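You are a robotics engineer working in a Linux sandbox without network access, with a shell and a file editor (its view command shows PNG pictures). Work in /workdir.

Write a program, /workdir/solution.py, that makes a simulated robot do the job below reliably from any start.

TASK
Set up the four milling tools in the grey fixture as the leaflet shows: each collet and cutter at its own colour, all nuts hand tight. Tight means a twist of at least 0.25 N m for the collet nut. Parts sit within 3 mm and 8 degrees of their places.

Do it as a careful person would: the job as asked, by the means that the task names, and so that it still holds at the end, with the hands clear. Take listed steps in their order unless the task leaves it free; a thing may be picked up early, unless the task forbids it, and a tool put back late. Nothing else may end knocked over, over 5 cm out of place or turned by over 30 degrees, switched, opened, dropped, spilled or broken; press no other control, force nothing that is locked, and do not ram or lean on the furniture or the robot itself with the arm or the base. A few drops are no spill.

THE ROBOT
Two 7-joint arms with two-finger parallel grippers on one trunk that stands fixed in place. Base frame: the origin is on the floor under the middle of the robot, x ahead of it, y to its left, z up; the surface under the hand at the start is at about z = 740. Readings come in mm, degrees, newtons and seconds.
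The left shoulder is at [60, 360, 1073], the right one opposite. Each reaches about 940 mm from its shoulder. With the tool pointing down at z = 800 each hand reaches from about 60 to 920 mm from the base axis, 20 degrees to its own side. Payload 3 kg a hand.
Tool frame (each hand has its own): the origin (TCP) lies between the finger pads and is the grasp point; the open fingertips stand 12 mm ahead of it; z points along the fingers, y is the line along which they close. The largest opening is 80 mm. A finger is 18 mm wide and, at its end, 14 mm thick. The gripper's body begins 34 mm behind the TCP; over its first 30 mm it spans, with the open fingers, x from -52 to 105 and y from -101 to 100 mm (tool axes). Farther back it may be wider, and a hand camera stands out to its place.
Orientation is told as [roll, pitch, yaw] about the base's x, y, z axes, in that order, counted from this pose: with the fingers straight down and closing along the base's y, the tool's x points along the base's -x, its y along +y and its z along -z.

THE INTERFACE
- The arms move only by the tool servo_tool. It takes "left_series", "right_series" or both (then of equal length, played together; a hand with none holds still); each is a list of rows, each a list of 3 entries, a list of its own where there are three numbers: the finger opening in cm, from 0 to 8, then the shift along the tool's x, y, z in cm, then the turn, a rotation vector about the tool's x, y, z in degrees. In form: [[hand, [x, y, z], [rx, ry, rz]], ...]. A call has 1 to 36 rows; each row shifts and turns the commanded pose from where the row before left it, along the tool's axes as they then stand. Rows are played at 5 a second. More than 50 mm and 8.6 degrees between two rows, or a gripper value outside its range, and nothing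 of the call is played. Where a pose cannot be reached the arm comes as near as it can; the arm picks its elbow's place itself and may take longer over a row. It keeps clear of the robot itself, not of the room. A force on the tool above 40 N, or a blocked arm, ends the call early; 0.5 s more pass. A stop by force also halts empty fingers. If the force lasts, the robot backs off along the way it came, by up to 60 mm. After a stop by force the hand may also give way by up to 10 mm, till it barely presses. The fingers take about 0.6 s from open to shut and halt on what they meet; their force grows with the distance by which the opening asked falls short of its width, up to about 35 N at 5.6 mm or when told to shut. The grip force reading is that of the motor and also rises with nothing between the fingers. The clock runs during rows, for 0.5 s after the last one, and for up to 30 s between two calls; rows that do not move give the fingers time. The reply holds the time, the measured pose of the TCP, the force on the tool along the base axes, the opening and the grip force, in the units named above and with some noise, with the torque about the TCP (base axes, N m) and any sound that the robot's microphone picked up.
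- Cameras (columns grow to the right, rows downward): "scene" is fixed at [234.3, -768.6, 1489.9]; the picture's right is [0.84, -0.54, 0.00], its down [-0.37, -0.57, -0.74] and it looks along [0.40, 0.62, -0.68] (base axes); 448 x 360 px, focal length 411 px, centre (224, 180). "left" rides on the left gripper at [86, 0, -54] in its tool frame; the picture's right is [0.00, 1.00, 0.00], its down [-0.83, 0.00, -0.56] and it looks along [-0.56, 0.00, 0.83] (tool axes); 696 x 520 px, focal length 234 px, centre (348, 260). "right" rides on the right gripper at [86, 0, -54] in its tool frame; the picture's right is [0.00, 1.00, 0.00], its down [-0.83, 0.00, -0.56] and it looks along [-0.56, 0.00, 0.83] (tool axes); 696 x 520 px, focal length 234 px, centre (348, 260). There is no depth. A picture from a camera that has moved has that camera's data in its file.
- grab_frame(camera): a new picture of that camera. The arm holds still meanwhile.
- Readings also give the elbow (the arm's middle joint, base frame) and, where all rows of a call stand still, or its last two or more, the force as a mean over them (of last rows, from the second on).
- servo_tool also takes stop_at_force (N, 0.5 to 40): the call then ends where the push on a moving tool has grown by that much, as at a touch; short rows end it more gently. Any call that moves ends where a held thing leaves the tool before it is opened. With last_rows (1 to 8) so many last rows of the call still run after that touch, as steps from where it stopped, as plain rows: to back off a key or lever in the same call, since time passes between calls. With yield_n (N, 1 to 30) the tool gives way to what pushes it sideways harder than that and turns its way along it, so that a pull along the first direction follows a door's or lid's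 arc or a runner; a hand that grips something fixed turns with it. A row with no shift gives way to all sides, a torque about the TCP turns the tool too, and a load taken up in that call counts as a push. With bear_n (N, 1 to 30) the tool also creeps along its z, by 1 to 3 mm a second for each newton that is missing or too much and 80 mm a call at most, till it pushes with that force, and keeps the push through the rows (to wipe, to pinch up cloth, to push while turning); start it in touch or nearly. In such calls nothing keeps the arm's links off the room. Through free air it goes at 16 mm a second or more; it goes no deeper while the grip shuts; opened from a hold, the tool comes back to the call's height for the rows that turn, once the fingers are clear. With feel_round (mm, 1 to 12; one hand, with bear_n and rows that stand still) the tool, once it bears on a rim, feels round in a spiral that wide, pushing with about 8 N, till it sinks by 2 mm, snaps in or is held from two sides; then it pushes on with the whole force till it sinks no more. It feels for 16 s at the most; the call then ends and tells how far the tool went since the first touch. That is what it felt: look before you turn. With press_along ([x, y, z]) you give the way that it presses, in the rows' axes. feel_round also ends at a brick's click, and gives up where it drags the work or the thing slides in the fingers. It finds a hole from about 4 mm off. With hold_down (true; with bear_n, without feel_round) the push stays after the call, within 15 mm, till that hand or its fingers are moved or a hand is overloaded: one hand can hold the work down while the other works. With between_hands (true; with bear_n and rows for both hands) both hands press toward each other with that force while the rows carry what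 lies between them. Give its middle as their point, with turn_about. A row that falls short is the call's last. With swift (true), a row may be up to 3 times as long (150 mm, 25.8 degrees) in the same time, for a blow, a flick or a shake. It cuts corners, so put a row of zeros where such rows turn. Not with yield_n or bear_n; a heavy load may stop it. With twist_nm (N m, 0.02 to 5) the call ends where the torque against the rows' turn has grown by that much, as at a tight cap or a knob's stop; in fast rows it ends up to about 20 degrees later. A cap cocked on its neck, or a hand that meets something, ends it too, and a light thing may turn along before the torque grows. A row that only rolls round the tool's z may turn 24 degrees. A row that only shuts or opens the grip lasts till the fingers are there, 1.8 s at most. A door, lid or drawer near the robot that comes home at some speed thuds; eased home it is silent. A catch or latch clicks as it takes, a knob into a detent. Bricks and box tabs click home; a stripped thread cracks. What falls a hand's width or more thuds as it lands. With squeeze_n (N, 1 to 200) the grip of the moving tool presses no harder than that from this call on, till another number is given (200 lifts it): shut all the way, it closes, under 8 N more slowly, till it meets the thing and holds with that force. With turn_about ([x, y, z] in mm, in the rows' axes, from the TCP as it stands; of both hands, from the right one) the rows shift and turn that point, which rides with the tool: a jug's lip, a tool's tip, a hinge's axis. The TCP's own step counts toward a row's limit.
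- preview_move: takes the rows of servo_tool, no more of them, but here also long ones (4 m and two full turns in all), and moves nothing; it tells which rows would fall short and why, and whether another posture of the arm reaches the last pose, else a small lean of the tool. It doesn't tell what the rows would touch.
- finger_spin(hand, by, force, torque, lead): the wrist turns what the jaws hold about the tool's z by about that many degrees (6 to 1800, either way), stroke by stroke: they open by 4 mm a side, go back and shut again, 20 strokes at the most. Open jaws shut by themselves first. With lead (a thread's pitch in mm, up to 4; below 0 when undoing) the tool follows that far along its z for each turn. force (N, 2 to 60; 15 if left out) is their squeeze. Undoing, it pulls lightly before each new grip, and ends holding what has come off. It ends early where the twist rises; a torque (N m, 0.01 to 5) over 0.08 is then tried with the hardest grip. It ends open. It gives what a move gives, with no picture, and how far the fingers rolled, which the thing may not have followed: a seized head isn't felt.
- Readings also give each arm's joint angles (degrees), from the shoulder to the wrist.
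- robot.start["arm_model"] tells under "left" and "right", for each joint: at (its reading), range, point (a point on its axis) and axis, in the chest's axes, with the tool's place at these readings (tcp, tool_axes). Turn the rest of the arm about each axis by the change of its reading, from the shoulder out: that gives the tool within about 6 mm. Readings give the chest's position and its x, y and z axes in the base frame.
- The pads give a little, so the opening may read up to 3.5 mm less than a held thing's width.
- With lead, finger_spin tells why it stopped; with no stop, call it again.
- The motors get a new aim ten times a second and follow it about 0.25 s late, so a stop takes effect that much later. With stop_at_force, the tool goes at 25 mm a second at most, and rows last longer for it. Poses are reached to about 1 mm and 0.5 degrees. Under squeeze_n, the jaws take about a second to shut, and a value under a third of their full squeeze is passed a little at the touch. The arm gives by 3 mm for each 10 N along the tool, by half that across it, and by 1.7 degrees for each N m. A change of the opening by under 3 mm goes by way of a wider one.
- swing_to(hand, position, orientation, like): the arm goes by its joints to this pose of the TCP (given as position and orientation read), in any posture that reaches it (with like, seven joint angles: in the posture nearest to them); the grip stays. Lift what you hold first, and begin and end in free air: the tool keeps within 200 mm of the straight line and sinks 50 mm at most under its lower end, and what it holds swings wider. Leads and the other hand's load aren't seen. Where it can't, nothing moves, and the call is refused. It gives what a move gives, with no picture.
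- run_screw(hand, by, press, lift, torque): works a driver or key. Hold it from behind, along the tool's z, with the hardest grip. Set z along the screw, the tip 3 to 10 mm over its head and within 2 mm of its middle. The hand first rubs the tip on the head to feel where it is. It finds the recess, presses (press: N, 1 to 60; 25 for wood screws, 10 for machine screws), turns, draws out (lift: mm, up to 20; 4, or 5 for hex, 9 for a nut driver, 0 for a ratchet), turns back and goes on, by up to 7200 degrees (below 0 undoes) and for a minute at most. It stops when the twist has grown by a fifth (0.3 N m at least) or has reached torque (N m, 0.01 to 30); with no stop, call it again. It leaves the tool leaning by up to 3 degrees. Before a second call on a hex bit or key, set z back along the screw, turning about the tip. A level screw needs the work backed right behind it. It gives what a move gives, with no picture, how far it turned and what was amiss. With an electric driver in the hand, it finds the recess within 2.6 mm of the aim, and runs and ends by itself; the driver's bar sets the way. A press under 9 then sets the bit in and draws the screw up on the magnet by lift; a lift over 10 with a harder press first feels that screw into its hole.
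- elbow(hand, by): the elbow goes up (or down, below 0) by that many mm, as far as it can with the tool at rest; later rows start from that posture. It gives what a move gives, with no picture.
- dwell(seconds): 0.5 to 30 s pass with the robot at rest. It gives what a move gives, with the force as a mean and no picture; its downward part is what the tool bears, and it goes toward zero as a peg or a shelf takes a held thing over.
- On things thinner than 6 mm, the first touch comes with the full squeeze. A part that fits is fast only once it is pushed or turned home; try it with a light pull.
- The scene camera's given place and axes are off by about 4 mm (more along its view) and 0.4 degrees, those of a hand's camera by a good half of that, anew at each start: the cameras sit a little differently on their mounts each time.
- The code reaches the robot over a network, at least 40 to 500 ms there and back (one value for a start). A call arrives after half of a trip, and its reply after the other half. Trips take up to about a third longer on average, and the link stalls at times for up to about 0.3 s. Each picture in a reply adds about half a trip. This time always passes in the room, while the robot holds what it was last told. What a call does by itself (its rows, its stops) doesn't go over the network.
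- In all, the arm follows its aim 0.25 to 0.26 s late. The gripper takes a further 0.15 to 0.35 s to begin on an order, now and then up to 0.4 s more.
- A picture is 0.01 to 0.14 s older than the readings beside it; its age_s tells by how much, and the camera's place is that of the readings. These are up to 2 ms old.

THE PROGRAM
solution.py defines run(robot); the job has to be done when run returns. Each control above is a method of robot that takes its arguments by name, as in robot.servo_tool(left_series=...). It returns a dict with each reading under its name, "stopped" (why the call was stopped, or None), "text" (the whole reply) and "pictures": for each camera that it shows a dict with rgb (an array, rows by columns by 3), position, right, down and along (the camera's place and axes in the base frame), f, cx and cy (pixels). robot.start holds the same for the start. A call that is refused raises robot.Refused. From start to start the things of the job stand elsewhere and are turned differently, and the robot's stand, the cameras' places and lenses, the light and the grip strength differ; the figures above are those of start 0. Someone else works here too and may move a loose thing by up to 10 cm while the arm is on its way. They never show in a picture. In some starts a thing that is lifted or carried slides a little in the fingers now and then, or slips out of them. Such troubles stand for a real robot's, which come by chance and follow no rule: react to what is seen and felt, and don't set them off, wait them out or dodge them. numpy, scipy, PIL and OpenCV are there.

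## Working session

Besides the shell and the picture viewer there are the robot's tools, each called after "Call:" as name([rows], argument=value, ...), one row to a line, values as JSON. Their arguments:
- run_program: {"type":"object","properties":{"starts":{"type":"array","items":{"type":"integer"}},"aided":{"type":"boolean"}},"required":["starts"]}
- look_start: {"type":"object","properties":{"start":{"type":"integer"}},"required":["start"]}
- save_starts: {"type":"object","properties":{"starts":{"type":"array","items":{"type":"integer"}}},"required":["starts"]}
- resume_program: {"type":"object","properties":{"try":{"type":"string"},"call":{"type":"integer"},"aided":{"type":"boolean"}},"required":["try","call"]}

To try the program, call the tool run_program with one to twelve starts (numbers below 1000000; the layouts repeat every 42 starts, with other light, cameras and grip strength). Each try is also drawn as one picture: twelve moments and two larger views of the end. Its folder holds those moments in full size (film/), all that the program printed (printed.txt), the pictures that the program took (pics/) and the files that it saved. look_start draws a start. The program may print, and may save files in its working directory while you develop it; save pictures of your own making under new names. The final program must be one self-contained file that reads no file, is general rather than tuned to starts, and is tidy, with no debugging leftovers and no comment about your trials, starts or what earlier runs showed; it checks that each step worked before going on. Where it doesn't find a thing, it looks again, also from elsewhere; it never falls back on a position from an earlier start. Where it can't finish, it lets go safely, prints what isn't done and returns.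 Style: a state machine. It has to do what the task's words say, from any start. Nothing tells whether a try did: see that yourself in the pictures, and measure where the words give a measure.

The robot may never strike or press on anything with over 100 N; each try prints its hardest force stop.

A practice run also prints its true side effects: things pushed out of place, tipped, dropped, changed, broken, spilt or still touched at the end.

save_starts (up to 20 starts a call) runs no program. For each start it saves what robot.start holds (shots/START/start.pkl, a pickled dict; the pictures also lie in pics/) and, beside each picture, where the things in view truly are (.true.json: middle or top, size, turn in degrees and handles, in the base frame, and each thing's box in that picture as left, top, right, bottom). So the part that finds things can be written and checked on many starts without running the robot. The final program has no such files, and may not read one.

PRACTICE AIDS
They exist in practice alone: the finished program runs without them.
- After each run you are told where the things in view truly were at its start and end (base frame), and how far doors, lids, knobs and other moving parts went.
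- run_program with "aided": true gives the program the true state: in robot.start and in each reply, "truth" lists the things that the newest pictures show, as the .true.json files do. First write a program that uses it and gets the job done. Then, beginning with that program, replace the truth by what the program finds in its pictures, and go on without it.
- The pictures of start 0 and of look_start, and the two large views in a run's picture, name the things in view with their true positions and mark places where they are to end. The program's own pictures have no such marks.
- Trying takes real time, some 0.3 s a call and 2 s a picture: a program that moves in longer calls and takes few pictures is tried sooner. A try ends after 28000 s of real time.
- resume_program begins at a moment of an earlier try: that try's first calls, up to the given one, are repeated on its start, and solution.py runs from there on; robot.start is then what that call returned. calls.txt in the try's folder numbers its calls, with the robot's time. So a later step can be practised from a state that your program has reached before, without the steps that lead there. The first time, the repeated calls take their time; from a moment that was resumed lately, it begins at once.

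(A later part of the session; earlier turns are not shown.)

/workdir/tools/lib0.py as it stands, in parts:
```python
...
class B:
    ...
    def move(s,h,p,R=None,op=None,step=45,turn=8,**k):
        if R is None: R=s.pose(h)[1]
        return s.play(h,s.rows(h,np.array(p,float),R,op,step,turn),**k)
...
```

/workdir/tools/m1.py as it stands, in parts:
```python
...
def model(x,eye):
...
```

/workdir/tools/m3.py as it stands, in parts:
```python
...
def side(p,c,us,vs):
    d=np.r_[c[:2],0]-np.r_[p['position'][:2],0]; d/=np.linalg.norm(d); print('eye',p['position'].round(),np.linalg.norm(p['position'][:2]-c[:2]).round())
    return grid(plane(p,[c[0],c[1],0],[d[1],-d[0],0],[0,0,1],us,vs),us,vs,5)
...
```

View /workdir/viz/a.png

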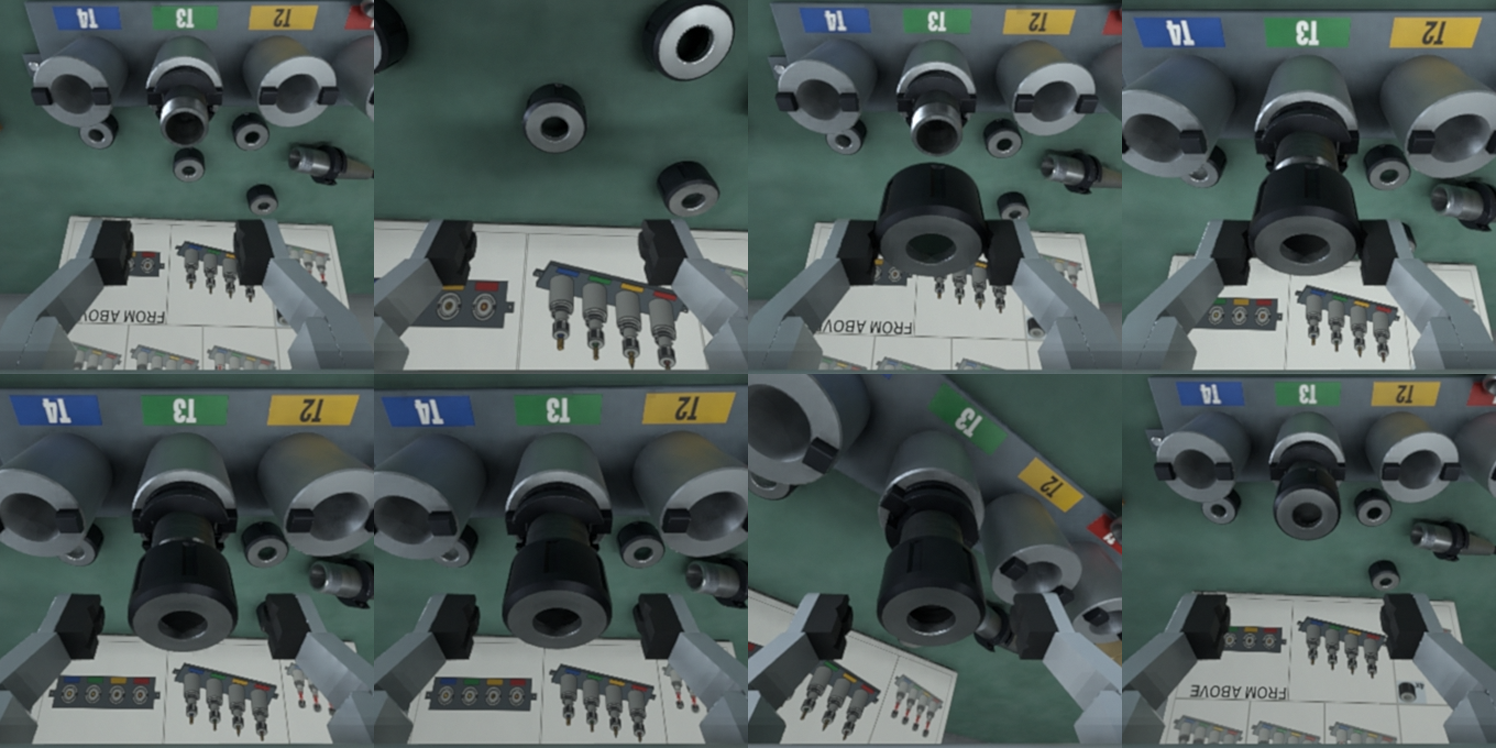

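```bash
cd /workdir
mkdir -p src; cat > src/a_base.py <<'E'
"""Sets up four milling tools in the fixture: holders, collets, cutters, then nuts.

Lengths are in mm and angles in degrees, in the robot's base frame unless said otherwise.
"""
from collections import Counter
from dataclasses import dataclass, field, replace
from enum import Enum, auto
from itertools import product

import cv2
import numpy as np
from scipy import ndimage
from scipy.spatial.transform import Rotation

# ---------------------------------------------------------------- geometry

TABLE = 740.0
UP = np.array([0.0, 0.0, 1.0])
FINGERS_DOWN = np.diag([-1.0, 1.0, -1.0])


class Setback(Exception):
    """A step did not work out; the state machine looks again and carries on."""


def unit(v):
    v = np.asarray(v, float)
    return v / np.maximum(np.linalg.norm(v, axis=-1, keepdims=True), 1e-9)


def turned(vector):
    """The rotation matrix of a rotation vector."""
    return Rotation.from_rotvec(vector, degrees=True).as_matrix()


def turn_between(a, b):
    """The rotation vector that leads from axes a to axes b."""
    return Rotation.from_matrix(b @ np.swapaxes(a, -1, -2)).as_rotvec(degrees=True)


def angle_between(a, b):
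    return np.degrees(np.arccos(np.clip(np.sum(a * b, axis=-1), -1, 1)))


def heading(yaw, rise=0.0):
    yaw, rise = np.radians(yaw), np.radians(rise)
    return np.array([np.cos(yaw) * np.cos(rise), np.sin(yaw) * np.cos(rise), np.sin(rise)])


def axes_along(axis):
    """Axes whose z is the given direction."""
    x = unit(np.cross([0, 1, 0] if abs(axis[2]) > 0.7 else UP, axis))
    return np.stack([x, np.cross(axis, x), axis], axis=1)


def tool_axes(yaw, lean=0.0):
    """The tool pointing down, leant about its closing line (camera up above 0), then turned."""
    angles = np.stack(np.broadcast_arrays(yaw, lean), axis=-1)
    return Rotation.from_euler("ZY", angles, degrees=True).as_matrix() @ FINGERS_DOWN


def grid(*ranges):
    """All combinations of the given values, one a row."""
    return np.stack(np.meshgrid(*ranges, indexing="ij"), axis=-1).reshape(-1, len(ranges)).astype(float)


E
cat > src/c_arm.py <<'E'
# ---------------------------------------------------------------- arms

class Linkage:
    """The kinematics of one arm, for many postures at a time."""

    REST = np.array([0.0, 20.0, 0.0, 100.0, 0.0, 60.0, -45.0])
    STIFFNESS = np.array([0.1, 0.1, 1.0, 0.0, 0.4, 0.1, 0.05])
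    STRAIGHT_ELBOW = 35.0
    LEVER = 300.0

    def __init__(self, model, chest):
        self.zero = np.array(model["at"])
        self.low, self.high = (np.array(model["range"]) + [7, -7]).T
        self.low[3] = self.STRAIGHT_ELBOW
        self.points = np.array(model["point"]) + chest
        self.lines = unit(model["axis"])
        self.tcp = np.array(model["tcp"]) + chest
        self.axes = Rotation.from_matrix(np.array(model["tool_axes"]).T).as_matrix()

    def forward(self, q):
        """The TCP, the tool's axes, and each joint's point and direction."""
        angle = np.radians(q - self.zero)[:, :, None, None]
        turn, shift = np.tile(np.eye(3), (len(q), 1, 1)), np.zeros((len(q), 3))
        points, lines = [], []
        for j, (point, line) in enumerate(zip(self.points, self.lines)):
            points.append(turn @ point + shift)
            lines.append(turn @ line)
            k = np.cross(np.eye(3), line)
            turn = turn @ (np.eye(3) + np.sin(angle[:, j]) * k + (1 - np.cos(angle[:, j])) * (k @ k))
            shift = points[-1] - turn @ point
        return turn @ self.tcp + shift, turn @ self.axes, np.stack(points, 1), np.stack(lines, 1)

    def solve(self, place, axes, q, rounds, relax=0):
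        """Postures for the poses, starting from q, and which of them get there."""
        for i in range(rounds):
            tcp, now, points, lines = self.forward(q)
            error = np.hstack([(place - tcp) / self.LEVER, np.radians(turn_between(now, axes))])
            jac = np.concatenate([np.cross(lines, tcp[:, None] - points) / self.LEVER, lines], axis=2)
            pull = np.radians(self.REST - q) * self.STIFFNESS * (0.3 if i < relax else 0.0)
            step = pull
            for _ in range(2):
                wanted = error - np.einsum("nji,nj->ni", jac, pull)
                gram = np.einsum("nji,njk->nik", jac, jac) + 1e-3 * np.eye(6)
                step = pull + (jac @ np.linalg.solve(gram, wanted[..., None]))[..., 0]
                stuck = ((q <= self.low) & (step < 0)) | ((q >= self.high) & (step > 0))
                jac, pull = jac * ~stuck[..., None], pull * ~stuck
            step = np.degrees(step)
            step /= np.maximum(1, np.abs(step).max(axis=1, keepdims=True) / 25)
            q = np.clip(q + step, self.low, self.high)
        tcp, now = self.forward(q)[:2]
        near = np.linalg.norm(place - tcp, axis=1) < 0.7
        return q, near & (np.linalg.norm(turn_between(now, axes), axis=1) < 0.3)

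    def postures(self, place, axes):
        """An easy posture for each pose, and which of the poses can be reached."""
        seeds = np.tile(self.REST, (len(place), 1))
        reach = place - self.points[0]
        seeds[:, 0] = np.degrees(np.arctan2(reach[:, 1], reach[:, 0])) * np.sign(self.lines[0, 2])
        best, gap = seeds.copy(), np.full(len(place), np.inf)
        for roll in np.linspace(self.low[6], self.high[6], 9):
            seeds[:, 6] = roll
            off = np.linalg.norm(turn_between(self.forward(seeds)[1], axes), axis=1)
            best[off < gap], gap = seeds[off < gap], np.minimum(off, gap)
        return self.solve(place, axes, best, 26, relax=16)

    def strain(self, q):
        """How awkward postures are: near the joints' ends, or with the elbow swung out."""
        room = np.minimum(q - self.low, self.high - q)
        return (np.maximum(0, 1 - room / 20) ** 2).sum(axis=1) * 2 + (q[:, 2] / 50) ** 2


class Arm:
    """One arm with its gripper and camera."""

    PARK = np.array([-45.0, -10.0, 0.0, 125.0, 0.0, 65.0, -45.0])

    def __init__(self, robot, side):
        self.robot, self.side = robot, side
        self.reply = robot.start
        self.linkage = Linkage(robot.start["arm_model"][side], np.array(robot.start["chest position"]))
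        self.opening = min(80.0, self.reading("gripper_width"))
        self.mount_error = np.zeros(6)

    def reading(self, name):
        return np.array(self.reply[f"{self.side}_{name}"], float)

    @property
    def place(self):
        return self.reading("position")

    @property
    def axes(self):
        return Rotation.from_euler("xyz", self.reading("orientation"), degrees=True).as_matrix() @ FINGERS_DOWN

    @property
    def posture(self):
        return self.reading("joint angles")

    @property
    def width(self):
        return float(self.reading("gripper_width"))

    def call(self, control, **arguments):
        """Use one of the robot's controls; returns why it was stopped, if it was."""
        try:
            self.reply = getattr(self.robot, control)(**arguments)
        except self.robot.Refused as refusal:
            raise Setback(f"{control} was refused: {refusal}") from refusal
        return self.reply["stopped"]

    def play(self, steps, **options):
        """Play (shift, turn) steps along the tool's axes."""
        rows = [[float(self.opening) / 10, [float(v) / 10 for v in shift], [float(v) for v in turn]]
                for shift, turn in steps]
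        for i in range(0, len(rows), 36):
            stopped = self.call("servo_tool", **{f"{self.side}_series": rows[i:i + 36]}, **options)
            if stopped:
                return stopped
        return None

    def hold_still(self, rows=1, **options):
        return self.play([(np.zeros(3), np.zeros(3))] * rows, **options)

    def set_fingers(self, opening, **options):
        self.opening = min(80.0, opening)
        return self.hold_still(**options)

    def glide(self, place, axes=None, step=40.0, **options):
        """Move the tool along a straight line, by so many mm a row."""
        start = self.axes
        shift = place - self.place
        turn = np.zeros(3) if axes is None else start.T @ turn_between(start, axes)
        n = int(max(1, np.ceil(np.linalg.norm(shift) / step), np.ceil(np.linalg.norm(turn) / 8)))
        return self.play([((start @ turned(turn * i / n)).T @ shift / n, turn / n) for i in range(n)], **options)

    def settle(self, place, axes, within=0.5):
        """Take out what is left of the error after a move."""
        for _ in range(3):
            if np.linalg.norm(place - self.place) < within and np.linalg.norm(turn_between(self.axes, axes)) < 0.6:
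                return
            self.glide(place, axes, step=10)

    def swing(self, q):
        """Go to a posture by the joints, in legs short enough to keep near the straight way."""
        start = self.posture
        legs = int(np.ceil(np.abs((q - start) * [1, 1, 1, 1, 1, 1, 0.4]).max() / 60))
        for i in range(1, legs + 1):
            via = start + (q - start) * i / legs
            place, axes = (v[0] for v in self.linkage.forward(via[None])[:2])
            angles = Rotation.from_matrix(axes @ FINGERS_DOWN).as_euler("xyz", degrees=True)
            stopped = self.call("swing_to", hand=self.side, position=place.tolist(),
                                orientation=angles.tolist(), like=via.tolist())
            if stopped:
                raise Setback(f"a swing was stopped: {stopped}")

    def shoot(self):
        self.hold_still()
        return Shot(self, self.robot.grab_frame(camera=self.side)["pictures"][self.side])


E
cat > tools/dev.py <<'E'


# ---- dev shim
import pickle as _pk
class _Log:
    def __init__(s,r):
        s._r=r; s.start=r.start; s.Refused=r.Refused; s.f=open('log.pkl','wb'); s.truth=r.start.get('truth'); s.n=0; s.last=r.start
        s._w('start',{},r.start)
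    def _w(s,name,k,rep):
        rep=dict(rep)
        if 'pictures' in rep: rep['pictures']={c:{**p,'rgb':cv2.imencode('.png',p['rgb'])[1]} for c,p in rep['pictures'].items()}
        _pk.dump((name,k,rep),s.f); s.f.flush()
    def __getattr__(s,name):
        def f(**k):
            try: rep=getattr(s._r,name)(**k)
            except s.Refused as e:
                s._w(name,k,{'refused':str(e)}); raise
            s.n+=1; s._w(name,k,rep); s.truth=rep.get('truth',s.truth)
            if 't' in rep: s.last=rep
            return rep
        return f
_run=run
def run(robot):
    _run(_Log(robot))
E
cat > /tmp/e.py <<'E'
class Shot:
    def __init__(s,arm,p): pass
def run(robot):
    arms={s:Arm(robot,s) for s in ('left','right')}
    def view(a,x,y,z,yaw,lean):
        q,ok=a.linkage.postures(np.array([[x,y,z]],float),tool_axes([yaw],[lean]))
        if not ok[0]: print('unreachable',a.side,x,y,z,yaw,lean); return
        a.swing(q[0]); a.shoot()
        e=np.abs(a.posture-q[0]).max()
        if e>3: print('posture differs',a.side,x,y,yaw,q[0].round(),a.posture)
    L,Rr=arms['left'],arms['right']
    Rr.swing(Arm.PARK)
    for v in [(550,340,1000,0,15),(790,340,1000,0,0),(790,110,1000,0,0),(550,110,1000,0,15),(680,20,960,70,10),(680,20,960,-70,10),(720,20,960,180,10)]: view(L,*v)
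    L.swing(Arm.PARK)
    for v in [(720,-200,960,180,10),(680,-200,960,70,10),(680,-200,960,-70,10),(550,-120,1000,0,15),(790,-120,1000,0,0),(790,-350,1000,0,0),(790,-580,1000,0,0),(550,-580,1000,0,15),(550,-350,1000,0,15)]: view(Rr,*v)
E
cat src/a_base.py src/c_arm.py /tmp/e.py tools/dev.py > solution.py
cat > /tmp/t.py <<'E'
import sys,time; sys.path.insert(0,'/workdir/tools'); from truth import *
exec(open('/workdir/src/a_base.py').read()+open('/workdir/src/c_arm.py').read())
d=start(3)
for side in('left','right'):
    L=Linkage(d['arm_model'][side],np.array(d['chest position'])); print(L.forward(Arm.PARK[None])[0].round())
    G=grid(np.arange(0,360,15),np.arange(-45,46,15)); A=tool_axes(G[:,0],G[:,1])
    for p in ([680,0,860],[450,100,765],[870,-65,765],[912,135,765]):
        t=time.time(); q,ok=L.postures(np.tile(p,(len(G),1)).astype(float),A); print(side,p,ok.reshape(24,7).sum(0),round(time.time()-t,2))
E
python3 /tmp/t.py
```

```text
[[ 412.  712. 1104.]]
left [680, 0, 860] [15 18 24 24 24 19 15] 0.11
left [450, 100, 765] [21 20 24 24 24 20 18] 0.06
left [870, -65, 765] [0 0 0 0 0 0 0] 0.06
left [912, 135, 765] [5 0 0 0 0 0 4] 0.06
[[ 412. -712. 1104.]]
right [680, 0, 860] [15 18 24 24 24 19 15] 0.06
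right [450, 100, 765] [20 24 24 24 24 24 20] 0.06
right [870, -65, 765] [6 5 0 0 0 5 5] 0.06
right [912, 135, 765] [0 0 0 0 0 0 0] 0.06
```

Call:
run_program(starts=[1,2,12,13,15,18,24,32,35,38,41,4], aided=true)

```text
start 1: the program ran to its end; ended at 71 s after 51 calls; force stops 0; side effects: none; picture: runs/011_start1/film.png
truly, at the start (base frame, mm): tool holder middle [486.0, 111.0, 763.0], turned -140.0 degrees; red collet middle [709.0, -319.0, 757.0], turned 62.0 degrees; ball nose cutter middle [639.0, -480.0, 779.0], turned -177.0 degrees; tool holder middle [486.0, -52.0, 763.0], turned -32.0 degrees; yellow collet middle [534.0, -214.0, 757.0], turned -158.0 degrees; taper cutter middle [759.0, -474.0, 781.0], turned -177.0 degrees; tool holder middle [421.0, 246.0, 763.0], turned 45.0 degrees; green collet middle [825.0, -374.0, 757.0], turned 14.0 degrees; end cutter middle [579.0, -483.0, 781.0], turned -177.0 degrees; tool holder middle [699.0, -55.0, 763.0], turned -39.0 degrees; blue collet middle [615.0, -353.0, 751.0], turned 175.0 degrees; roughing cutter middle [699.0, -477.0, 780.0], turned -177.0 degrees; collet nut middle [733.0, 72.0, 752.0], turned -73.0 degrees; collet nut middle [827.0, -18.0, 752.0], turned 21.0 degrees; collet nut middle [736.0, -184.0, 752.0], turned 136.0 degrees; collet nut middle [775.0, -296.0, 752.0], turned 114.0 degrees
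truly, at the end (base frame, mm): tool holder middle [486.0, 111.0, 763.0], turned -140.0 degrees; red collet middle [709.0, -319.0, 757.0], turned 62.0 degrees; ball nose cutter middle [639.0, -480.0, 779.0], turned -177.0 degrees; tool holder middle [486.0, -52.0, 763.0], turned -32.0 degrees; yellow collet middle [534.0, -214.0, 757.0], turned -158.0 degrees; taper cutter middle [759.0, -474.0, 781.0], turned -177.0 degrees; tool holder middle [421.0, 246.0, 763.0], turned 45.0 degrees; green collet middle [825.0, -374.0, 757.0], turned 14.0 degrees; end cutter middle [579.0, -483.0, 781.0], turned -177.0 degrees; tool holder middle [699.0, -55.0, 763.0], turned -39.0 degrees; blue collet middle [615.0, -353.0, 751.0], turned 175.0 degrees; roughing cutter middle [699.0, -477.0, 780.0], turned -177.0 degrees; collet nut middle [733.0, 72.0, 752.0], turned -73.0 degrees; collet nut middle [827.0, -18.0, 752.0], turned 21.0 degrees; collet nut middle [736.0, -184.0, 752.0], turned 136.0 degrees; collet nut middle [775.0, -296.0, 752.0], turned 114.0 degrees
posture differs right 550 -120 0 [ 22.  11.   2. 112.   6.  70.  22.] [ 19.2  11.6   5.2 112.3   5.5  70.   22. ]
posture differs right 550 -350 0 [  1.   3.  -0. 123.   0.  69.   1.] [-4.300e+00  3.100e+00  5.400e+00  1.233e+02  1.000e-01  6.850e+01
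  9.000e-01]

start 2: the program ran to its end; ended at 65 s after 51 calls; force stops 0; side effects: none; picture: runs/011_start2/film.png
truly, at the start (base frame, mm): tool holder middle [602.0, 268.0, 804.0], turned -90.0 degrees; red collet middle [688.0, -303.0, 757.0], turned -146.0 degrees; ball nose cutter middle [549.0, -516.0, 779.0], turned -177.0 degrees; tool holder middle [401.0, 60.0, 763.0], turned -96.0 degrees; yellow collet middle [534.0, -349.0, 757.0], turned 134.0 degrees; taper cutter middle [668.0, -508.0, 781.0], turned -177.0 degrees; tool holder middle [543.0, 37.0, 763.0], turned -157.0 degrees; green collet middle [665.0, -448.0, 763.0], turned -177.0 degrees; end cutter middle [489.0, -519.0, 781.0], turned -177.0 degrees; tool holder middle [789.0, 138.0, 763.0], turned 80.0 degrees; blue collet middle [545.0, -456.0, 763.0], turned -177.0 degrees; roughing cutter middle [608.0, -512.0, 780.0], turned -177.0 degrees; collet nut middle [759.0, 18.0, 752.0], turned -85.0 degrees; collet nut middle [699.0, -82.0, 752.0], turned -88.0 degrees; collet nut middle [797.0, -195.0, 752.0], turned 34.0 degrees; collet nut middle [653.0, -369.0, 752.0], turned -23.0 degrees
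truly, at the end (base frame, mm): tool holder middle [602.0, 268.0, 804.0], turned -90.0 degrees; red collet middle [688.0, -303.0, 757.0], turned -146.0 degrees; ball nose cutter middle [549.0, -516.0, 779.0], turned -177.0 degrees; tool holder middle [401.0, 60.0, 763.0], turned -96.0 degrees; yellow collet middle [534.0, -349.0, 757.0], turned 134.0 degrees; taper cutter middle [668.0, -508.0, 781.0], turned -177.0 degrees; tool holder middle [543.0, 37.0, 763.0], turned -157.0 degrees; green collet middle [665.0, -448.0, 763.0], turned -177.0 degrees; end cutter middle [489.0, -519.0, 781.0], turned -177.0 degrees; tool holder middle [789.0, 138.0, 763.0], turned 80.0 degrees; blue collet middle [545.0, -456.0, 763.0], turned -177.0 degrees; roughing cutter middle [608.0, -512.0, 780.0], turned -177.0 degrees; collet nut middle [759.0, 18.0, 752.0], turned -85.0 degrees; collet nut middle [699.0, -82.0, 752.0], turned -88.0 degrees; collet nut middle [797.0, -195.0, 752.0], turned 34.0 degrees; collet nut middle [653.0, -369.0, 752.0], turned -23.0 degrees
posture differs right 550 -120 0 [ 22.  11.   2. 112.   6.  70.  22.] [ 18.7  11.5   5.8 112.4   5.3  69.9  21.9]
posture differs right 550 -350 0 [  1.   3.  -0. 123.   0.  69.   1.] [-5.100e+00  3.100e+00  6.300e+00  1.233e+02 -1.000e-01  6.840e+01
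  1.200e+00]

start 12: the program ran to its end; ended at 74 s after 52 calls; force stops 0; side effects: none; picture: runs/011_start12/film.png
truly, at the start (base frame, mm): tool holder middle [428.0, 190.0, 763.0], turned -51.0 degrees; red collet middle [670.0, -400.0, 763.0], turned -160.0 degrees; ball nose cutter middle [634.0, -477.0, 779.0], turned -160.0 degrees; tool holder middle [827.0, 244.0, 763.0], turned -114.0 degrees; yellow collet middle [605.0, -273.0, 757.0], turned 150.0 degrees; taper cutter middle [747.0, -436.0, 781.0], turned -160.0 degrees; tool holder middle [698.0, 319.0, 804.0], turned 0.0 degrees; green collet middle [735.0, -256.0, 757.0], turned -146.0 degrees; end cutter middle [578.0, -498.0, 781.0], turned -160.0 degrees; tool holder middle [586.0, 150.0, 763.0], turned -108.0 degrees; blue collet middle [555.0, -238.0, 757.0], turned -164.0 degrees; roughing cutter middle [691.0, -456.0, 780.0], turned -160.0 degrees; collet nut middle [792.0, 49.0, 752.0], turned 52.0 degrees; collet nut middle [752.0, -29.0, 752.0], turned -170.0 degrees; collet nut middle [769.0, -110.0, 752.0], turned 59.0 degrees; collet nut middle [760.0, -194.0, 752.0], turned 149.0 degrees
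truly, at the end (base frame, mm): tool holder middle [428.0, 190.0, 763.0], turned -51.0 degrees; red collet middle [670.0, -400.0, 763.0], turned -160.0 degrees; ball nose cutter middle [634.0, -477.0, 779.0], turned -160.0 degrees; tool holder middle [827.0, 244.0, 763.0], turned -114.0 degrees; yellow collet middle [605.0, -273.0, 757.0], turned 150.0 degrees; taper cutter middle [747.0, -436.0, 781.0], turned -160.0 degrees; tool holder middle [698.0, 319.0, 804.0], turned 0.0 degrees; green collet middle [735.0, -256.0, 757.0], turned -146.0 degrees; end cutter middle [578.0, -498.0, 781.0], turned -160.0 degrees; tool holder middle [586.0, 150.0, 763.0], turned -108.0 degrees; blue collet middle [555.0, -238.0, 757.0], turned -164.0 degrees; roughing cutter middle [691.0, -456.0, 780.0], turned -160.0 degrees; collet nut middle [792.0, 49.0, 752.0], turned 52.0 degrees; collet nut middle [752.0, -29.0, 752.0], turned -170.0 degrees; collet nut middle [769.0, -110.0, 752.0], turned 59.0 degrees; collet nut middle [760.0, -194.0, 752.0], turned 149.0 degrees
posture differs right 550 -120 0 [ 22.  11.   2. 112.   6.  70.  22.] [ 19.1  11.5   5.3 112.3   5.5  70.   21.9]
posture differs right 550 -350 0 [  1.   3.  -0. 123.   0.  69.   1.] [-4.700e+00  3.300e+00  5.800e+00  1.231e+02  1.000e-01  6.860e+01
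  1.100e+00]

start 13: the program ran to its end; ended at 72 s after 51 calls; force stops 0; side effects: none; picture: runs/011_start13/film.png
truly, at the start (base frame, mm): tool holder middle [543.0, 133.0, 763.0], turned 163.0 degrees; red collet middle [729.0, -495.0, 757.0], turned 39.0 degrees; ball nose cutter middle [644.0, -641.0, 779.0], turned 164.0 degrees; tool holder middle [545.0, 11.0, 763.0], turned -133.0 degrees; yellow collet middle [602.0, -567.0, 763.0], turned 164.0 degrees; taper cutter middle [759.0, -673.0, 781.0], turned 164.0 degrees; tool holder middle [590.0, -138.0, 763.0], turned -110.0 degrees; green collet middle [912.0, -589.0, 757.0], turned -128.0 degrees; end cutter middle [586.0, -625.0, 781.0], turned 164.0 degrees; tool holder middle [729.0, 259.0, 763.0], turned -156.0 degrees; blue collet middle [746.0, -404.0, 757.0], turned -14.0 degrees; roughing cutter middle [702.0, -657.0, 780.0], turned 164.0 degrees; collet nut middle [780.0, -172.0, 752.0], turned -169.0 degrees; collet nut middle [870.0, -200.0, 752.0], turned 156.0 degrees; collet nut middle [765.0, -253.0, 752.0], turned 162.0 degrees; collet nut middle [852.0, -370.0, 752.0], turned -146.0 degrees
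truly, at the end (base frame, mm): tool holder middle [543.0, 133.0, 763.0], turned 163.0 degrees; red collet middle [729.0, -495.0, 757.0], turned 39.0 degrees; ball nose cutter middle [644.0, -641.0, 779.0], turned 164.0 degrees; tool holder middle [545.0, 11.0, 763.0], turned -133.0 degrees; yellow collet middle [602.0, -567.0, 763.0], turned 164.0 degrees; taper cutter middle [759.0, -673.0, 781.0], turned 164.0 degrees; tool holder middle [590.0, -138.0, 763.0], turned -110.0 degrees; green collet middle [912.0, -589.0, 757.0], turned -128.0 degrees; end cutter middle [586.0, -625.0, 781.0], turned 164.0 degrees; tool holder middle [729.0, 259.0, 763.0], turned -156.0 degrees; blue collet middle [746.0, -404.0, 757.0], turned -14.0 degrees; roughing cutter middle [702.0, -657.0, 780.0], turned 164.0 degrees; collet nut middle [780.0, -172.0, 752.0], turned -169.0 degrees; collet nut middle [870.0, -200.0, 752.0], turned 156.0 degrees; collet nut middle [765.0, -253.0, 752.0], turned 162.0 degrees; collet nut middle [852.0, -370.0, 752.0], turned -146.0 degrees
posture differs left 550 340 0 [  2.   3.   0. 123.   1.  69.   2.] [  9.7   3.3  -7.7 123.1   1.   68.5   1.3]
posture differs right 550 -350 0 [  1.   3.  -0. 123.   0.  69.   1.] [ -5.7   3.3   6.8 123.    0.   68.6   1. ]

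start 15: the program ran to its end; ended at 79 s after 52 calls; force stops 0; side effects: none; picture: runs/011_start15/film.png
truly, at the start (base frame, mm): tool holder middle [473.0, 58.0, 763.0], turned 161.0 degrees; red collet middle [697.0, -100.0, 757.0], turned -52.0 degrees; ball nose cutter middle [640.0, -383.0, 779.0], turned -171.0 degrees; tool holder middle [831.0, 177.0, 763.0], turned 88.0 degrees; yellow collet middle [482.0, -132.0, 757.0], turned -13.0 degrees; taper cutter middle [759.0, -364.0, 781.0], turned -171.0 degrees; tool holder middle [821.0, 315.0, 763.0], turned 55.0 degrees; green collet middle [790.0, -288.0, 757.0], turned -61.0 degrees; end cutter middle [581.0, -392.0, 781.0], turned -171.0 degrees; tool holder middle [551.0, 169.0, 763.0], turned 134.0 degrees; blue collet middle [667.0, -268.0, 751.0], turned 59.0 degrees; roughing cutter middle [699.0, -373.0, 780.0], turned -171.0 degrees; collet nut middle [743.0, 33.0, 752.0], turned -94.0 degrees; collet nut middle [750.0, -46.0, 752.0], turned -90.0 degrees; collet nut middle [825.0, -37.0, 752.0], turned 49.0 degrees; collet nut middle [831.0, -119.0, 752.0], turned -88.0 degrees
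truly, at the end (base frame, mm): tool holder middle [473.0, 58.0, 763.0], turned 161.0 degrees; red collet middle [697.0, -100.0, 757.0], turned -52.0 degrees; ball nose cutter middle [640.0, -383.0, 779.0], turned -171.0 degrees; tool holder middle [831.0, 177.0, 763.0], turned 88.0 degrees; yellow collet middle [482.0, -132.0, 757.0], turned -13.0 degrees; taper cutter middle [759.0, -364.0, 781.0], turned -171.0 degrees; tool holder middle [821.0, 315.0, 763.0], turned 55.0 degrees; green collet middle [790.0, -288.0, 757.0], turned -61.0 degrees; end cutter middle [581.0, -392.0, 781.0], turned -171.0 degrees; tool holder middle [551.0, 169.0, 763.0], turned 134.0 degrees; blue collet middle [667.0, -268.0, 751.0], turned 59.0 degrees; roughing cutter middle [699.0, -373.0, 780.0], turned -171.0 degrees; collet nut middle [743.0, 33.0, 752.0], turned -94.0 degrees; collet nut middle [750.0, -46.0, 752.0], turned -90.0 degrees; collet nut middle [825.0, -37.0, 752.0], turned 49.0 degrees; collet nut middle [831.0, -119.0, 752.0], turned -88.0 degrees
posture differs left 550 110 0 [ 23.  12.   2. 111.   6.  70.  22.] [ 20.   12.2   5.3 111.4   5.5  70.   22.9]
posture differs right 550 -120 0 [ 22.  12.   2. 112.   6.  70.  22.] [ 19.2  11.5   5.2 112.4   5.4  69.9  21.8]
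posture differs right 550 -350 0 [  1.   3.  -0. 123.   0.  69.   1.] [-4.70e+00  3.40e+00  5.80e+00  1.23e+02 -1.00e-01  6.88e+01  1.30e+00]

start 18: the program ran to its end; ended at 72 s after 51 calls; force stops 0; side effects: none; picture: runs/011_start18/film.png
truly, at the start (base frame, mm): tool holder middle [755.0, 186.0, 763.0], turned -9.0 degrees; red collet middle [814.0, -196.0, 757.0], turned -96.0 degrees; ball nose cutter middle [569.0, -384.0, 779.0], turned -172.0 degrees; tool holder middle [737.0, -38.0, 762.0], turned 92.0 degrees; yellow collet middle [510.0, -200.0, 757.0], turned 104.0 degrees; taper cutter middle [688.0, -368.0, 781.0], turned -172.0 degrees; tool holder middle [452.0, 35.0, 763.0], turned 109.0 degrees; green collet middle [705.0, -227.0, 757.0], turned 46.0 degrees; end cutter middle [510.0, -393.0, 781.0], turned -172.0 degrees; tool holder middle [534.0, 89.0, 761.0], turned 120.0 degrees; blue collet middle [572.0, -237.0, 757.0], turned -96.0 degrees; roughing cutter middle [629.0, -376.0, 780.0], turned -172.0 degrees; collet nut middle [699.0, 99.0, 752.0], turned -4.0 degrees; collet nut middle [780.0, 21.0, 752.0], turned -88.0 degrees; collet nut middle [817.0, -66.0, 752.0], turned 105.0 degrees; collet nut middle [698.0, -82.0, 752.0], turned -108.0 degrees
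truly, at the end (base frame, mm): tool holder middle [755.0, 186.0, 763.0], turned -9.0 degrees; red collet middle [814.0, -196.0, 757.0], turned -96.0 degrees; ball nose cutter middle [569.0, -384.0, 779.0], turned -172.0 degrees; tool holder middle [737.0, -38.0, 762.0], turned 92.0 degrees; yellow collet middle [510.0, -200.0, 757.0], turned 104.0 degrees; taper cutter middle [688.0, -368.0, 781.0], turned -172.0 degrees; tool holder middle [452.0, 35.0, 763.0], turned 109.0 degrees; green collet middle [705.0, -227.0, 757.0], turned 46.0 degrees; end cutter middle [510.0, -393.0, 781.0], turned -172.0 degrees; tool holder middle [534.0, 89.0, 761.0], turned 120.0 degrees; blue collet middle [572.0, -237.0, 757.0], turned -96.0 degrees; roughing cutter middle [629.0, -376.0, 780.0], turned -172.0 degrees; collet nut middle [699.0, 99.0, 752.0], turned -4.0 degrees; collet nut middle [780.0, 21.0, 752.0], turned -88.0 degrees; collet nut middle [817.0, -66.0, 752.0], turned 105.0 degrees; collet nut middle [698.0, -82.0, 752.0], turned -108.0 degrees
posture differs right 550 -580 0 [-20.  10.  -2. 114.  -6.  70. -20.] [-17.2  10.2  -5.4 114.2  -5.1  69.5 -20.3]
posture differs right 550 -350 0 [  1.   3.  -0. 123.   0.  69.   1.] [-4.100e+00  3.200e+00  5.200e+00  1.232e+02 -1.000e-01  6.860e+01
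  1.100e+00]

start 24: the program ran to its end; ended at 68 s after 51 calls; force stops 0; side effects: none; picture: runs/011_start24/film.png
truly, at the start (base frame, mm): tool holder middle [408.0, 214.0, 763.0], turned 125.0 degrees; red collet middle [711.0, -464.0, 763.0], turned 161.0 degrees; ball nose cutter middle [635.0, -502.0, 779.0], turned 161.0 degrees; tool holder middle [833.0, 9.0, 761.0], turned 92.0 degrees; yellow collet middle [365.0, -279.0, 757.0], turned 28.0 degrees; taper cutter middle [749.0, -540.0, 781.0], turned 161.0 degrees; tool holder middle [738.0, -26.0, 762.0], turned -122.0 degrees; green collet middle [835.0, -309.0, 757.0], turned -178.0 degrees; end cutter middle [578.0, -482.0, 781.0], turned 161.0 degrees; tool holder middle [539.0, -13.0, 765.0], turned -38.0 degrees; blue collet middle [724.0, -356.0, 757.0], turned 98.0 degrees; roughing cutter middle [692.0, -521.0, 780.0], turned 161.0 degrees; collet nut middle [813.0, 131.0, 752.0], turned 155.0 degrees; collet nut middle [700.0, -209.0, 752.0], turned -55.0 degrees; collet nut middle [808.0, -178.0, 752.0], turned 106.0 degrees; collet nut middle [740.0, -280.0, 752.0], turned -82.0 degrees
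truly, at the end (base frame, mm): tool holder middle [408.0, 214.0, 763.0], turned 125.0 degrees; red collet middle [711.0, -464.0, 763.0], turned 161.0 degrees; ball nose cutter middle [635.0, -502.0, 779.0], turned 161.0 degrees; tool holder middle [833.0, 9.0, 761.0], turned 92.0 degrees; yellow collet middle [365.0, -279.0, 757.0], turned 28.0 degrees; taper cutter middle [749.0, -540.0, 781.0], turned 161.0 degrees; tool holder middle [738.0, -26.0, 762.0], turned -122.0 degrees; green collet middle [835.0, -309.0, 757.0], turned -178.0 degrees; end cutter middle [578.0, -482.0, 781.0], turned 161.0 degrees; tool holder middle [539.0, -13.0, 765.0], turned -38.0 degrees; blue collet middle [724.0, -356.0, 757.0], turned 98.0 degrees; roughing cutter middle [692.0, -521.0, 780.0], turned 161.0 degrees; collet nut middle [813.0, 131.0, 752.0], turned 155.0 degrees; collet nut middle [700.0, -209.0, 752.0], turned -55.0 degrees; collet nut middle [808.0, -178.0, 752.0], turned 106.0 degrees; collet nut middle [740.0, -280.0, 752.0], turned -82.0 degrees
posture differs right 550 -350 0 [  1.   3.  -0. 123.   0.  69.   1.] [-5.20e+00  3.30e+00  6.30e+00  1.23e+02  1.00e-01  6.87e+01  1.20e+00]

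start 32: the program ran to its end; ended at 68 s after 51 calls; force stops 0; side effects: none; picture: runs/011_start32/film.png
truly, at the start (base frame, mm): tool holder middle [555.0, -99.0, 763.0], turned -48.0 degrees; red collet middle [719.0, -498.0, 763.0], turned -177.0 degrees; ball nose cutter middle [662.0, -561.0, 779.0], turned -177.0 degrees; tool holder middle [505.0, -173.0, 763.0], turned 88.0 degrees; yellow collet middle [570.0, -324.0, 757.0], turned 40.0 degrees; taper cutter middle [782.0, -555.0, 781.0], turned -177.0 degrees; tool holder middle [912.0, 135.0, 763.0], turned 144.0 degrees; green collet middle [880.0, -456.0, 757.0], turned 40.0 degrees; end cutter middle [602.0, -564.0, 781.0], turned -177.0 degrees; tool holder middle [732.0, 46.0, 762.0], turned -113.0 degrees; blue collet middle [678.0, -462.0, 757.0], turned 106.0 degrees; roughing cutter middle [722.0, -558.0, 780.0], turned -177.0 degrees; collet nut middle [830.0, 28.0, 752.0], turned -179.0 degrees; collet nut middle [817.0, -103.0, 752.0], turned -56.0 degrees; collet nut middle [840.0, -248.0, 752.0], turned 135.0 degrees; collet nut middle [747.0, -282.0, 752.0], turned -16.0 degrees
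truly, at the end (base frame, mm): tool holder middle [555.0, -99.0, 763.0], turned -48.0 degrees; red collet middle [719.0, -498.0, 763.0], turned -177.0 degrees; ball nose cutter middle [662.0, -561.0, 779.0], turned -177.0 degrees; tool holder middle [505.0, -173.0, 763.0], turned 88.0 degrees; yellow collet middle [570.0, -324.0, 757.0], turned 40.0 degrees; taper cutter middle [782.0, -555.0, 781.0], turned -177.0 degrees; tool holder middle [912.0, 135.0, 763.0], turned 144.0 degrees; green collet middle [880.0, -456.0, 757.0], turned 40.0 degrees; end cutter middle [602.0, -564.0, 781.0], turned -177.0 degrees; tool holder middle [732.0, 46.0, 762.0], turned -113.0 degrees; blue collet middle [678.0, -462.0, 757.0], turned 106.0 degrees; roughing cutter middle [722.0, -558.0, 780.0], turned -177.0 degrees; collet nut middle [830.0, 28.0, 752.0], turned -179.0 degrees; collet nut middle [817.0, -103.0, 752.0], turned -56.0 degrees; collet nut middle [840.0, -248.0, 752.0], turned 135.0 degrees; collet nut middle [747.0, -282.0, 752.0], turned -16.0 degrees
posture differs right 550 -350 0 [  1.   3.  -0. 123.   0.  69.   1.] [ -5.8   3.2   6.9 123.2   0.   68.5   1.2]

start 35: the program ran to its end; ended at 74 s after 51 calls; force stops 0; side effects: none; picture: runs/011_start35/film.png
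truly, at the start (base frame, mm): tool holder middle [838.0, 14.0, 763.0], turned -67.0 degrees; red collet middle [706.0, -644.0, 763.0], turned 176.0 degrees; ball nose cutter middle [642.0, -700.0, 779.0], turned 176.0 degrees; tool holder middle [533.0, -274.0, 763.0], turned -135.0 degrees; yellow collet middle [394.0, -514.0, 757.0], turned -50.0 degrees; taper cutter middle [762.0, -708.0, 781.0], turned 176.0 degrees; tool holder middle [726.0, -115.0, 763.0], turned 28.0 degrees; green collet middle [706.0, -564.0, 757.0], turned 144.0 degrees; end cutter middle [582.0, -696.0, 781.0], turned 176.0 degrees; tool holder middle [715.0, 189.0, 763.0], turned 133.0 degrees; blue collet middle [527.0, -529.0, 757.0], turned -19.0 degrees; roughing cutter middle [702.0, -704.0, 780.0], turned 176.0 degrees; collet nut middle [817.0, -269.0, 752.0], turned 36.0 degrees; collet nut middle [697.0, -258.0, 752.0], turned 137.0 degrees; collet nut middle [727.0, -435.0, 752.0], turned 47.0 degrees; collet nut middle [701.0, -357.0, 752.0], turned -140.0 degrees
truly, at the end (base frame, mm): tool holder middle [838.0, 14.0, 763.0], turned -67.0 degrees; red collet middle [706.0, -644.0, 763.0], turned 176.0 degrees; ball nose cutter middle [642.0, -700.0, 779.0], turned 176.0 degrees; tool holder middle [533.0, -274.0, 763.0], turned -135.0 degrees; yellow collet middle [394.0, -514.0, 757.0], turned -50.0 degrees; taper cutter middle [762.0, -708.0, 781.0], turned 176.0 degrees; tool holder middle [726.0, -115.0, 763.0], turned 28.0 degrees; green collet middle [706.0, -564.0, 757.0], turned 144.0 degrees; end cutter middle [582.0, -696.0, 781.0], turned 176.0 degrees; tool holder middle [715.0, 189.0, 763.0], turned 133.0 degrees; blue collet middle [527.0, -529.0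, 757.0], turned -19.0 degrees; roughing cutter middle [702.0, -704.0, 780.0], turned 176.0 degrees; collet nut middle [817.0, -269.0, 752.0], turned 36.0 degrees; collet nut middle [697.0, -258.0, 752.0], turned 137.0 degrees; collet nut middle [727.0, -435.0, 752.0], turned 47.0 degrees; collet nut middle [701.0, -357.0, 752.0], turned -140.0 degrees
posture differs left 550 340 0 [  2.   3.   0. 123.   1.  69.   2.] [  9.4   3.3  -7.3 123.    1.   68.6   1.3]
posture differs right 550 -580 0 [-20.  10.  -2. 114.  -6.  70. -20.] [-17.1  10.2  -5.5 114.2  -5.1  69.5 -20.3]
posture differs right 550 -350 0 [  1.   3.  -0. 123.   0.  69.   1.] [-4.000e+00  3.200e+00  5.100e+00  1.232e+02 -1.000e-01  6.850e+01
  1.100e+00]

start 38: the program ran to its end; ended at 64 s after 52 calls; force stops 0; side effects: none; picture: runs/011_start38/film.png
truly, at the start (base frame, mm): tool holder middle [697.0, 116.0, 763.0], turned -87.0 degrees; red collet middle [529.0, -275.0, 757.0], turned 11.0 degrees; ball nose cutter middle [664.0, -397.0, 779.0], turned 173.0 degrees; tool holder middle [829.0, 297.0, 763.0], turned 141.0 degrees; taper cutter middle [783.0, -412.0, 781.0], turned 173.0 degrees; tool holder middle [624.0, 465.0, 761.0], turned 115.0 degrees; green collet middle [769.0, -250.0, 757.0], turned -83.0 degrees; end cutter middle [605.0, -390.0, 781.0], turned 173.0 degrees; tool holder middle [818.0, 191.0, 763.0], turned -137.0 degrees; blue collet middle [672.0, -338.0, 763.0], turned 173.0 degrees; roughing cutter middle [724.0, -405.0, 780.0], turned 173.0 degrees; collet nut middle [816.0, 94.0, 752.0], turned -131.0 degrees; collet nut middle [824.0, -26.0, 752.0], turned 28.0 degrees; collet nut middle [737.0, -42.0, 752.0], turned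 -111.0 degrees; collet nut middle [732.0, -120.0, 752.0], turned 13.0 degrees; plywood carrier middle [606.0, 324.0, 775.0], turned -94.0 degrees
truly, at the end (base frame, mm): tool holder middle [697.0, 116.0, 763.0], turned -87.0 degrees; red collet middle [529.0, -275.0, 757.0], turned 11.0 degrees; ball nose cutter middle [664.0, -397.0, 779.0], turned 173.0 degrees; tool holder middle [829.0, 297.0, 763.0], turned 141.0 degrees; yellow collet middle [449.0, -270.0, 757.0], turned 174.0 degrees; taper cutter middle [783.0, -412.0, 781.0], turned 173.0 degrees; tool holder middle [624.0, 465.0, 761.0], turned 115.0 degrees; green collet middle [769.0, -250.0, 757.0], turned -83.0 degrees; end cutter middle [605.0, -390.0, 781.0], turned 173.0 degrees; tool holder middle [818.0, 191.0, 763.0], turned -137.0 degrees; blue collet middle [672.0, -338.0, 763.0], turned 173.0 degrees; roughing cutter middle [724.0, -405.0, 780.0], turned 173.0 degrees; collet nut middle [816.0, 94.0, 752.0], turned -131.0 degrees; collet nut middle [824.0, -26.0, 752.0], turned 28.0 degrees; collet nut middle [737.0, -42.0, 752.0], turned -111.0 degrees; collet nut middle [732.0, -120.0, 752.0], turned 13.0 degrees
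posture differs right 550 -350 0 [  1.   3.  -0. 123.   0.  69.   1.] [ -4.8   3.3   5.9 123.    0.   68.8   1.1]

start 41: the program ran to its end; ended at 62 s after 52 calls; force stops 0; side effects: none; picture: runs/011_start41/film.png
truly, at the start (base frame, mm): tool holder middle [561.0, 95.0, 765.0], turned 13.0 degrees; red collet middle [700.0, -267.0, 757.0], turned -169.0 degrees; ball nose cutter middle [695.0, -462.0, 779.0], turned -168.0 degrees; tool holder middle [458.0, -49.0, 763.0], turned 43.0 degrees; yellow collet middle [550.0, -226.0, 757.0], turned 13.0 degrees; taper cutter middle [812.0, -437.0, 781.0], turned -168.0 degrees; tool holder middle [451.0, 287.0, 763.0], turned -169.0 degrees; green collet middle [686.0, -213.0, 757.0], turned -84.0 degrees; end cutter middle [636.0, -475.0, 781.0], turned -168.0 degrees; tool holder middle [466.0, 120.0, 763.0], turned 98.0 degrees; blue collet middle [682.0, -404.0, 763.0], turned -168.0 degrees; roughing cutter middle [753.0, -450.0, 780.0], turned -168.0 degrees; collet nut middle [794.0, 220.0, 752.0], turned 46.0 degrees; collet nut middle [819.0, -53.0, 752.0], turned 179.0 degrees; collet nut middle [736.0, -40.0, 752.0], turned 119.0 degrees; collet nut middle [775.0, -193.0, 752.0], turned 158.0 degrees
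truly, at the end (base frame, mm): tool holder middle [561.0, 95.0, 765.0], turned 13.0 degrees; red collet middle [700.0, -267.0, 757.0], turned -169.0 degrees; ball nose cutter middle [695.0, -462.0, 779.0], turned -168.0 degrees; tool holder middle [458.0, -49.0, 763.0], turned 43.0 degrees; yellow collet middle [550.0, -226.0, 757.0], turned 13.0 degrees; taper cutter middle [812.0, -437.0, 781.0], turned -168.0 degrees; tool holder middle [451.0, 287.0, 763.0], turned -169.0 degrees; green collet middle [686.0, -213.0, 757.0], turned -84.0 degrees; end cutter middle [636.0, -475.0, 781.0], turned -168.0 degrees; tool holder middle [466.0, 120.0, 763.0], turned 98.0 degrees; blue collet middle [682.0, -404.0, 763.0], turned -168.0 degrees; roughing cutter middle [753.0, -450.0, 780.0], turned -168.0 degrees; collet nut middle [794.0, 220.0, 752.0], turned 46.0 degrees; collet nut middle [819.0, -53.0, 752.0], turned 179.0 degrees; collet nut middle [736.0, -40.0, 752.0], turned 119.0 degrees; collet nut middle [775.0, -193.0, 752.0], turned 158.0 degrees
posture differs right 550 -350 0 [  1.   3.  -0. 123.   0.  69.   1.] [ -4.3   3.1   5.5 123.3   0.   68.5   1.3]

start 4: the program ran to its end; ended at 71 s after 51 calls; force stops 0; side effects: none; picture: runs/011_start4/film.png
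truly, at the start (base frame, mm): tool holder middle [819.0, 171.0, 763.0], turned -93.0 degrees; red collet middle [740.0, -167.0, 757.0], turned 58.0 degrees; ball nose cutter middle [630.0, -393.0, 779.0], turned 179.0 degrees; tool holder middle [807.0, 359.0, 763.0], turned -11.0 degrees; yellow collet middle [560.0, -238.0, 757.0], turned 69.0 degrees; taper cutter middle [750.0, -396.0, 781.0], turned 179.0 degrees; tool holder middle [517.0, 179.0, 762.0], turned -6.0 degrees; green collet middle [816.0, -282.0, 757.0], turned 173.0 degrees; end cutter middle [570.0, -392.0, 781.0], turned 179.0 degrees; tool holder middle [436.0, 247.0, 763.0], turned 178.0 degrees; blue collet middle [552.0, -167.0, 757.0], turned 173.0 degrees; roughing cutter middle [690.0, -395.0, 780.0], turned 179.0 degrees; collet nut middle [726.0, 78.0, 752.0], turned 40.0 degrees; collet nut middle [840.0, 2.0, 752.0], turned -56.0 degrees; collet nut middle [713.0, -72.0, 752.0], turned -96.0 degrees; collet nut middle [823.0, -217.0, 752.0], turned 172.0 degrees
truly, at the end (base frame, mm): tool holder middle [819.0, 171.0, 763.0], turned -93.0 degrees; red collet middle [740.0, -167.0, 757.0], turned 58.0 degrees; ball nose cutter middle [630.0, -393.0, 779.0], turned 179.0 degrees; tool holder middle [807.0, 359.0, 763.0], turned -11.0 degrees; yellow collet middle [560.0, -238.0, 757.0], turned 69.0 degrees; taper cutter middle [750.0, -396.0, 781.0], turned 179.0 degrees; tool holder middle [517.0, 179.0, 762.0], turned -6.0 degrees; green collet middle [816.0, -282.0, 757.0], turned 173.0 degrees; end cutter middle [570.0, -392.0, 781.0], turned 179.0 degrees; tool holder middle [436.0, 247.0, 763.0], turned 178.0 degrees; blue collet middle [552.0, -167.0, 757.0], turned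 173.0 degrees; roughing cutter middle [690.0, -395.0, 780.0], turned 179.0 degrees; collet nut middle [726.0, 78.0, 752.0], turned 40.0 degrees; collet nut middle [840.0, 2.0, 752.0], turned -56.0 degrees; collet nut middle [713.0, -72.0, 752.0], turned -96.0 degrees; collet nut middle [823.0, -217.0, 752.0], turned 172.0 degrees
posture differs left 550 340 0 [  2.   3.   0. 123.   1.  69.   2.] [ -1.5   3.4   3.7 122.8   0.3  68.9   2. ]
posture differs right 550 -580 0 [-20.  10.  -2. 114.  -6.  70. -20.] [-16.9  10.4  -5.7 113.9  -4.9  69.9 -20.6]
posture differs right 550 -350 0 [  1.   3.  -0. 123.   0.  69.   1.] [-3.70e+00  3.40e+00  4.90e+00  1.23e+02 -1.00e-01  6.87e+01  1.40e+00]
```

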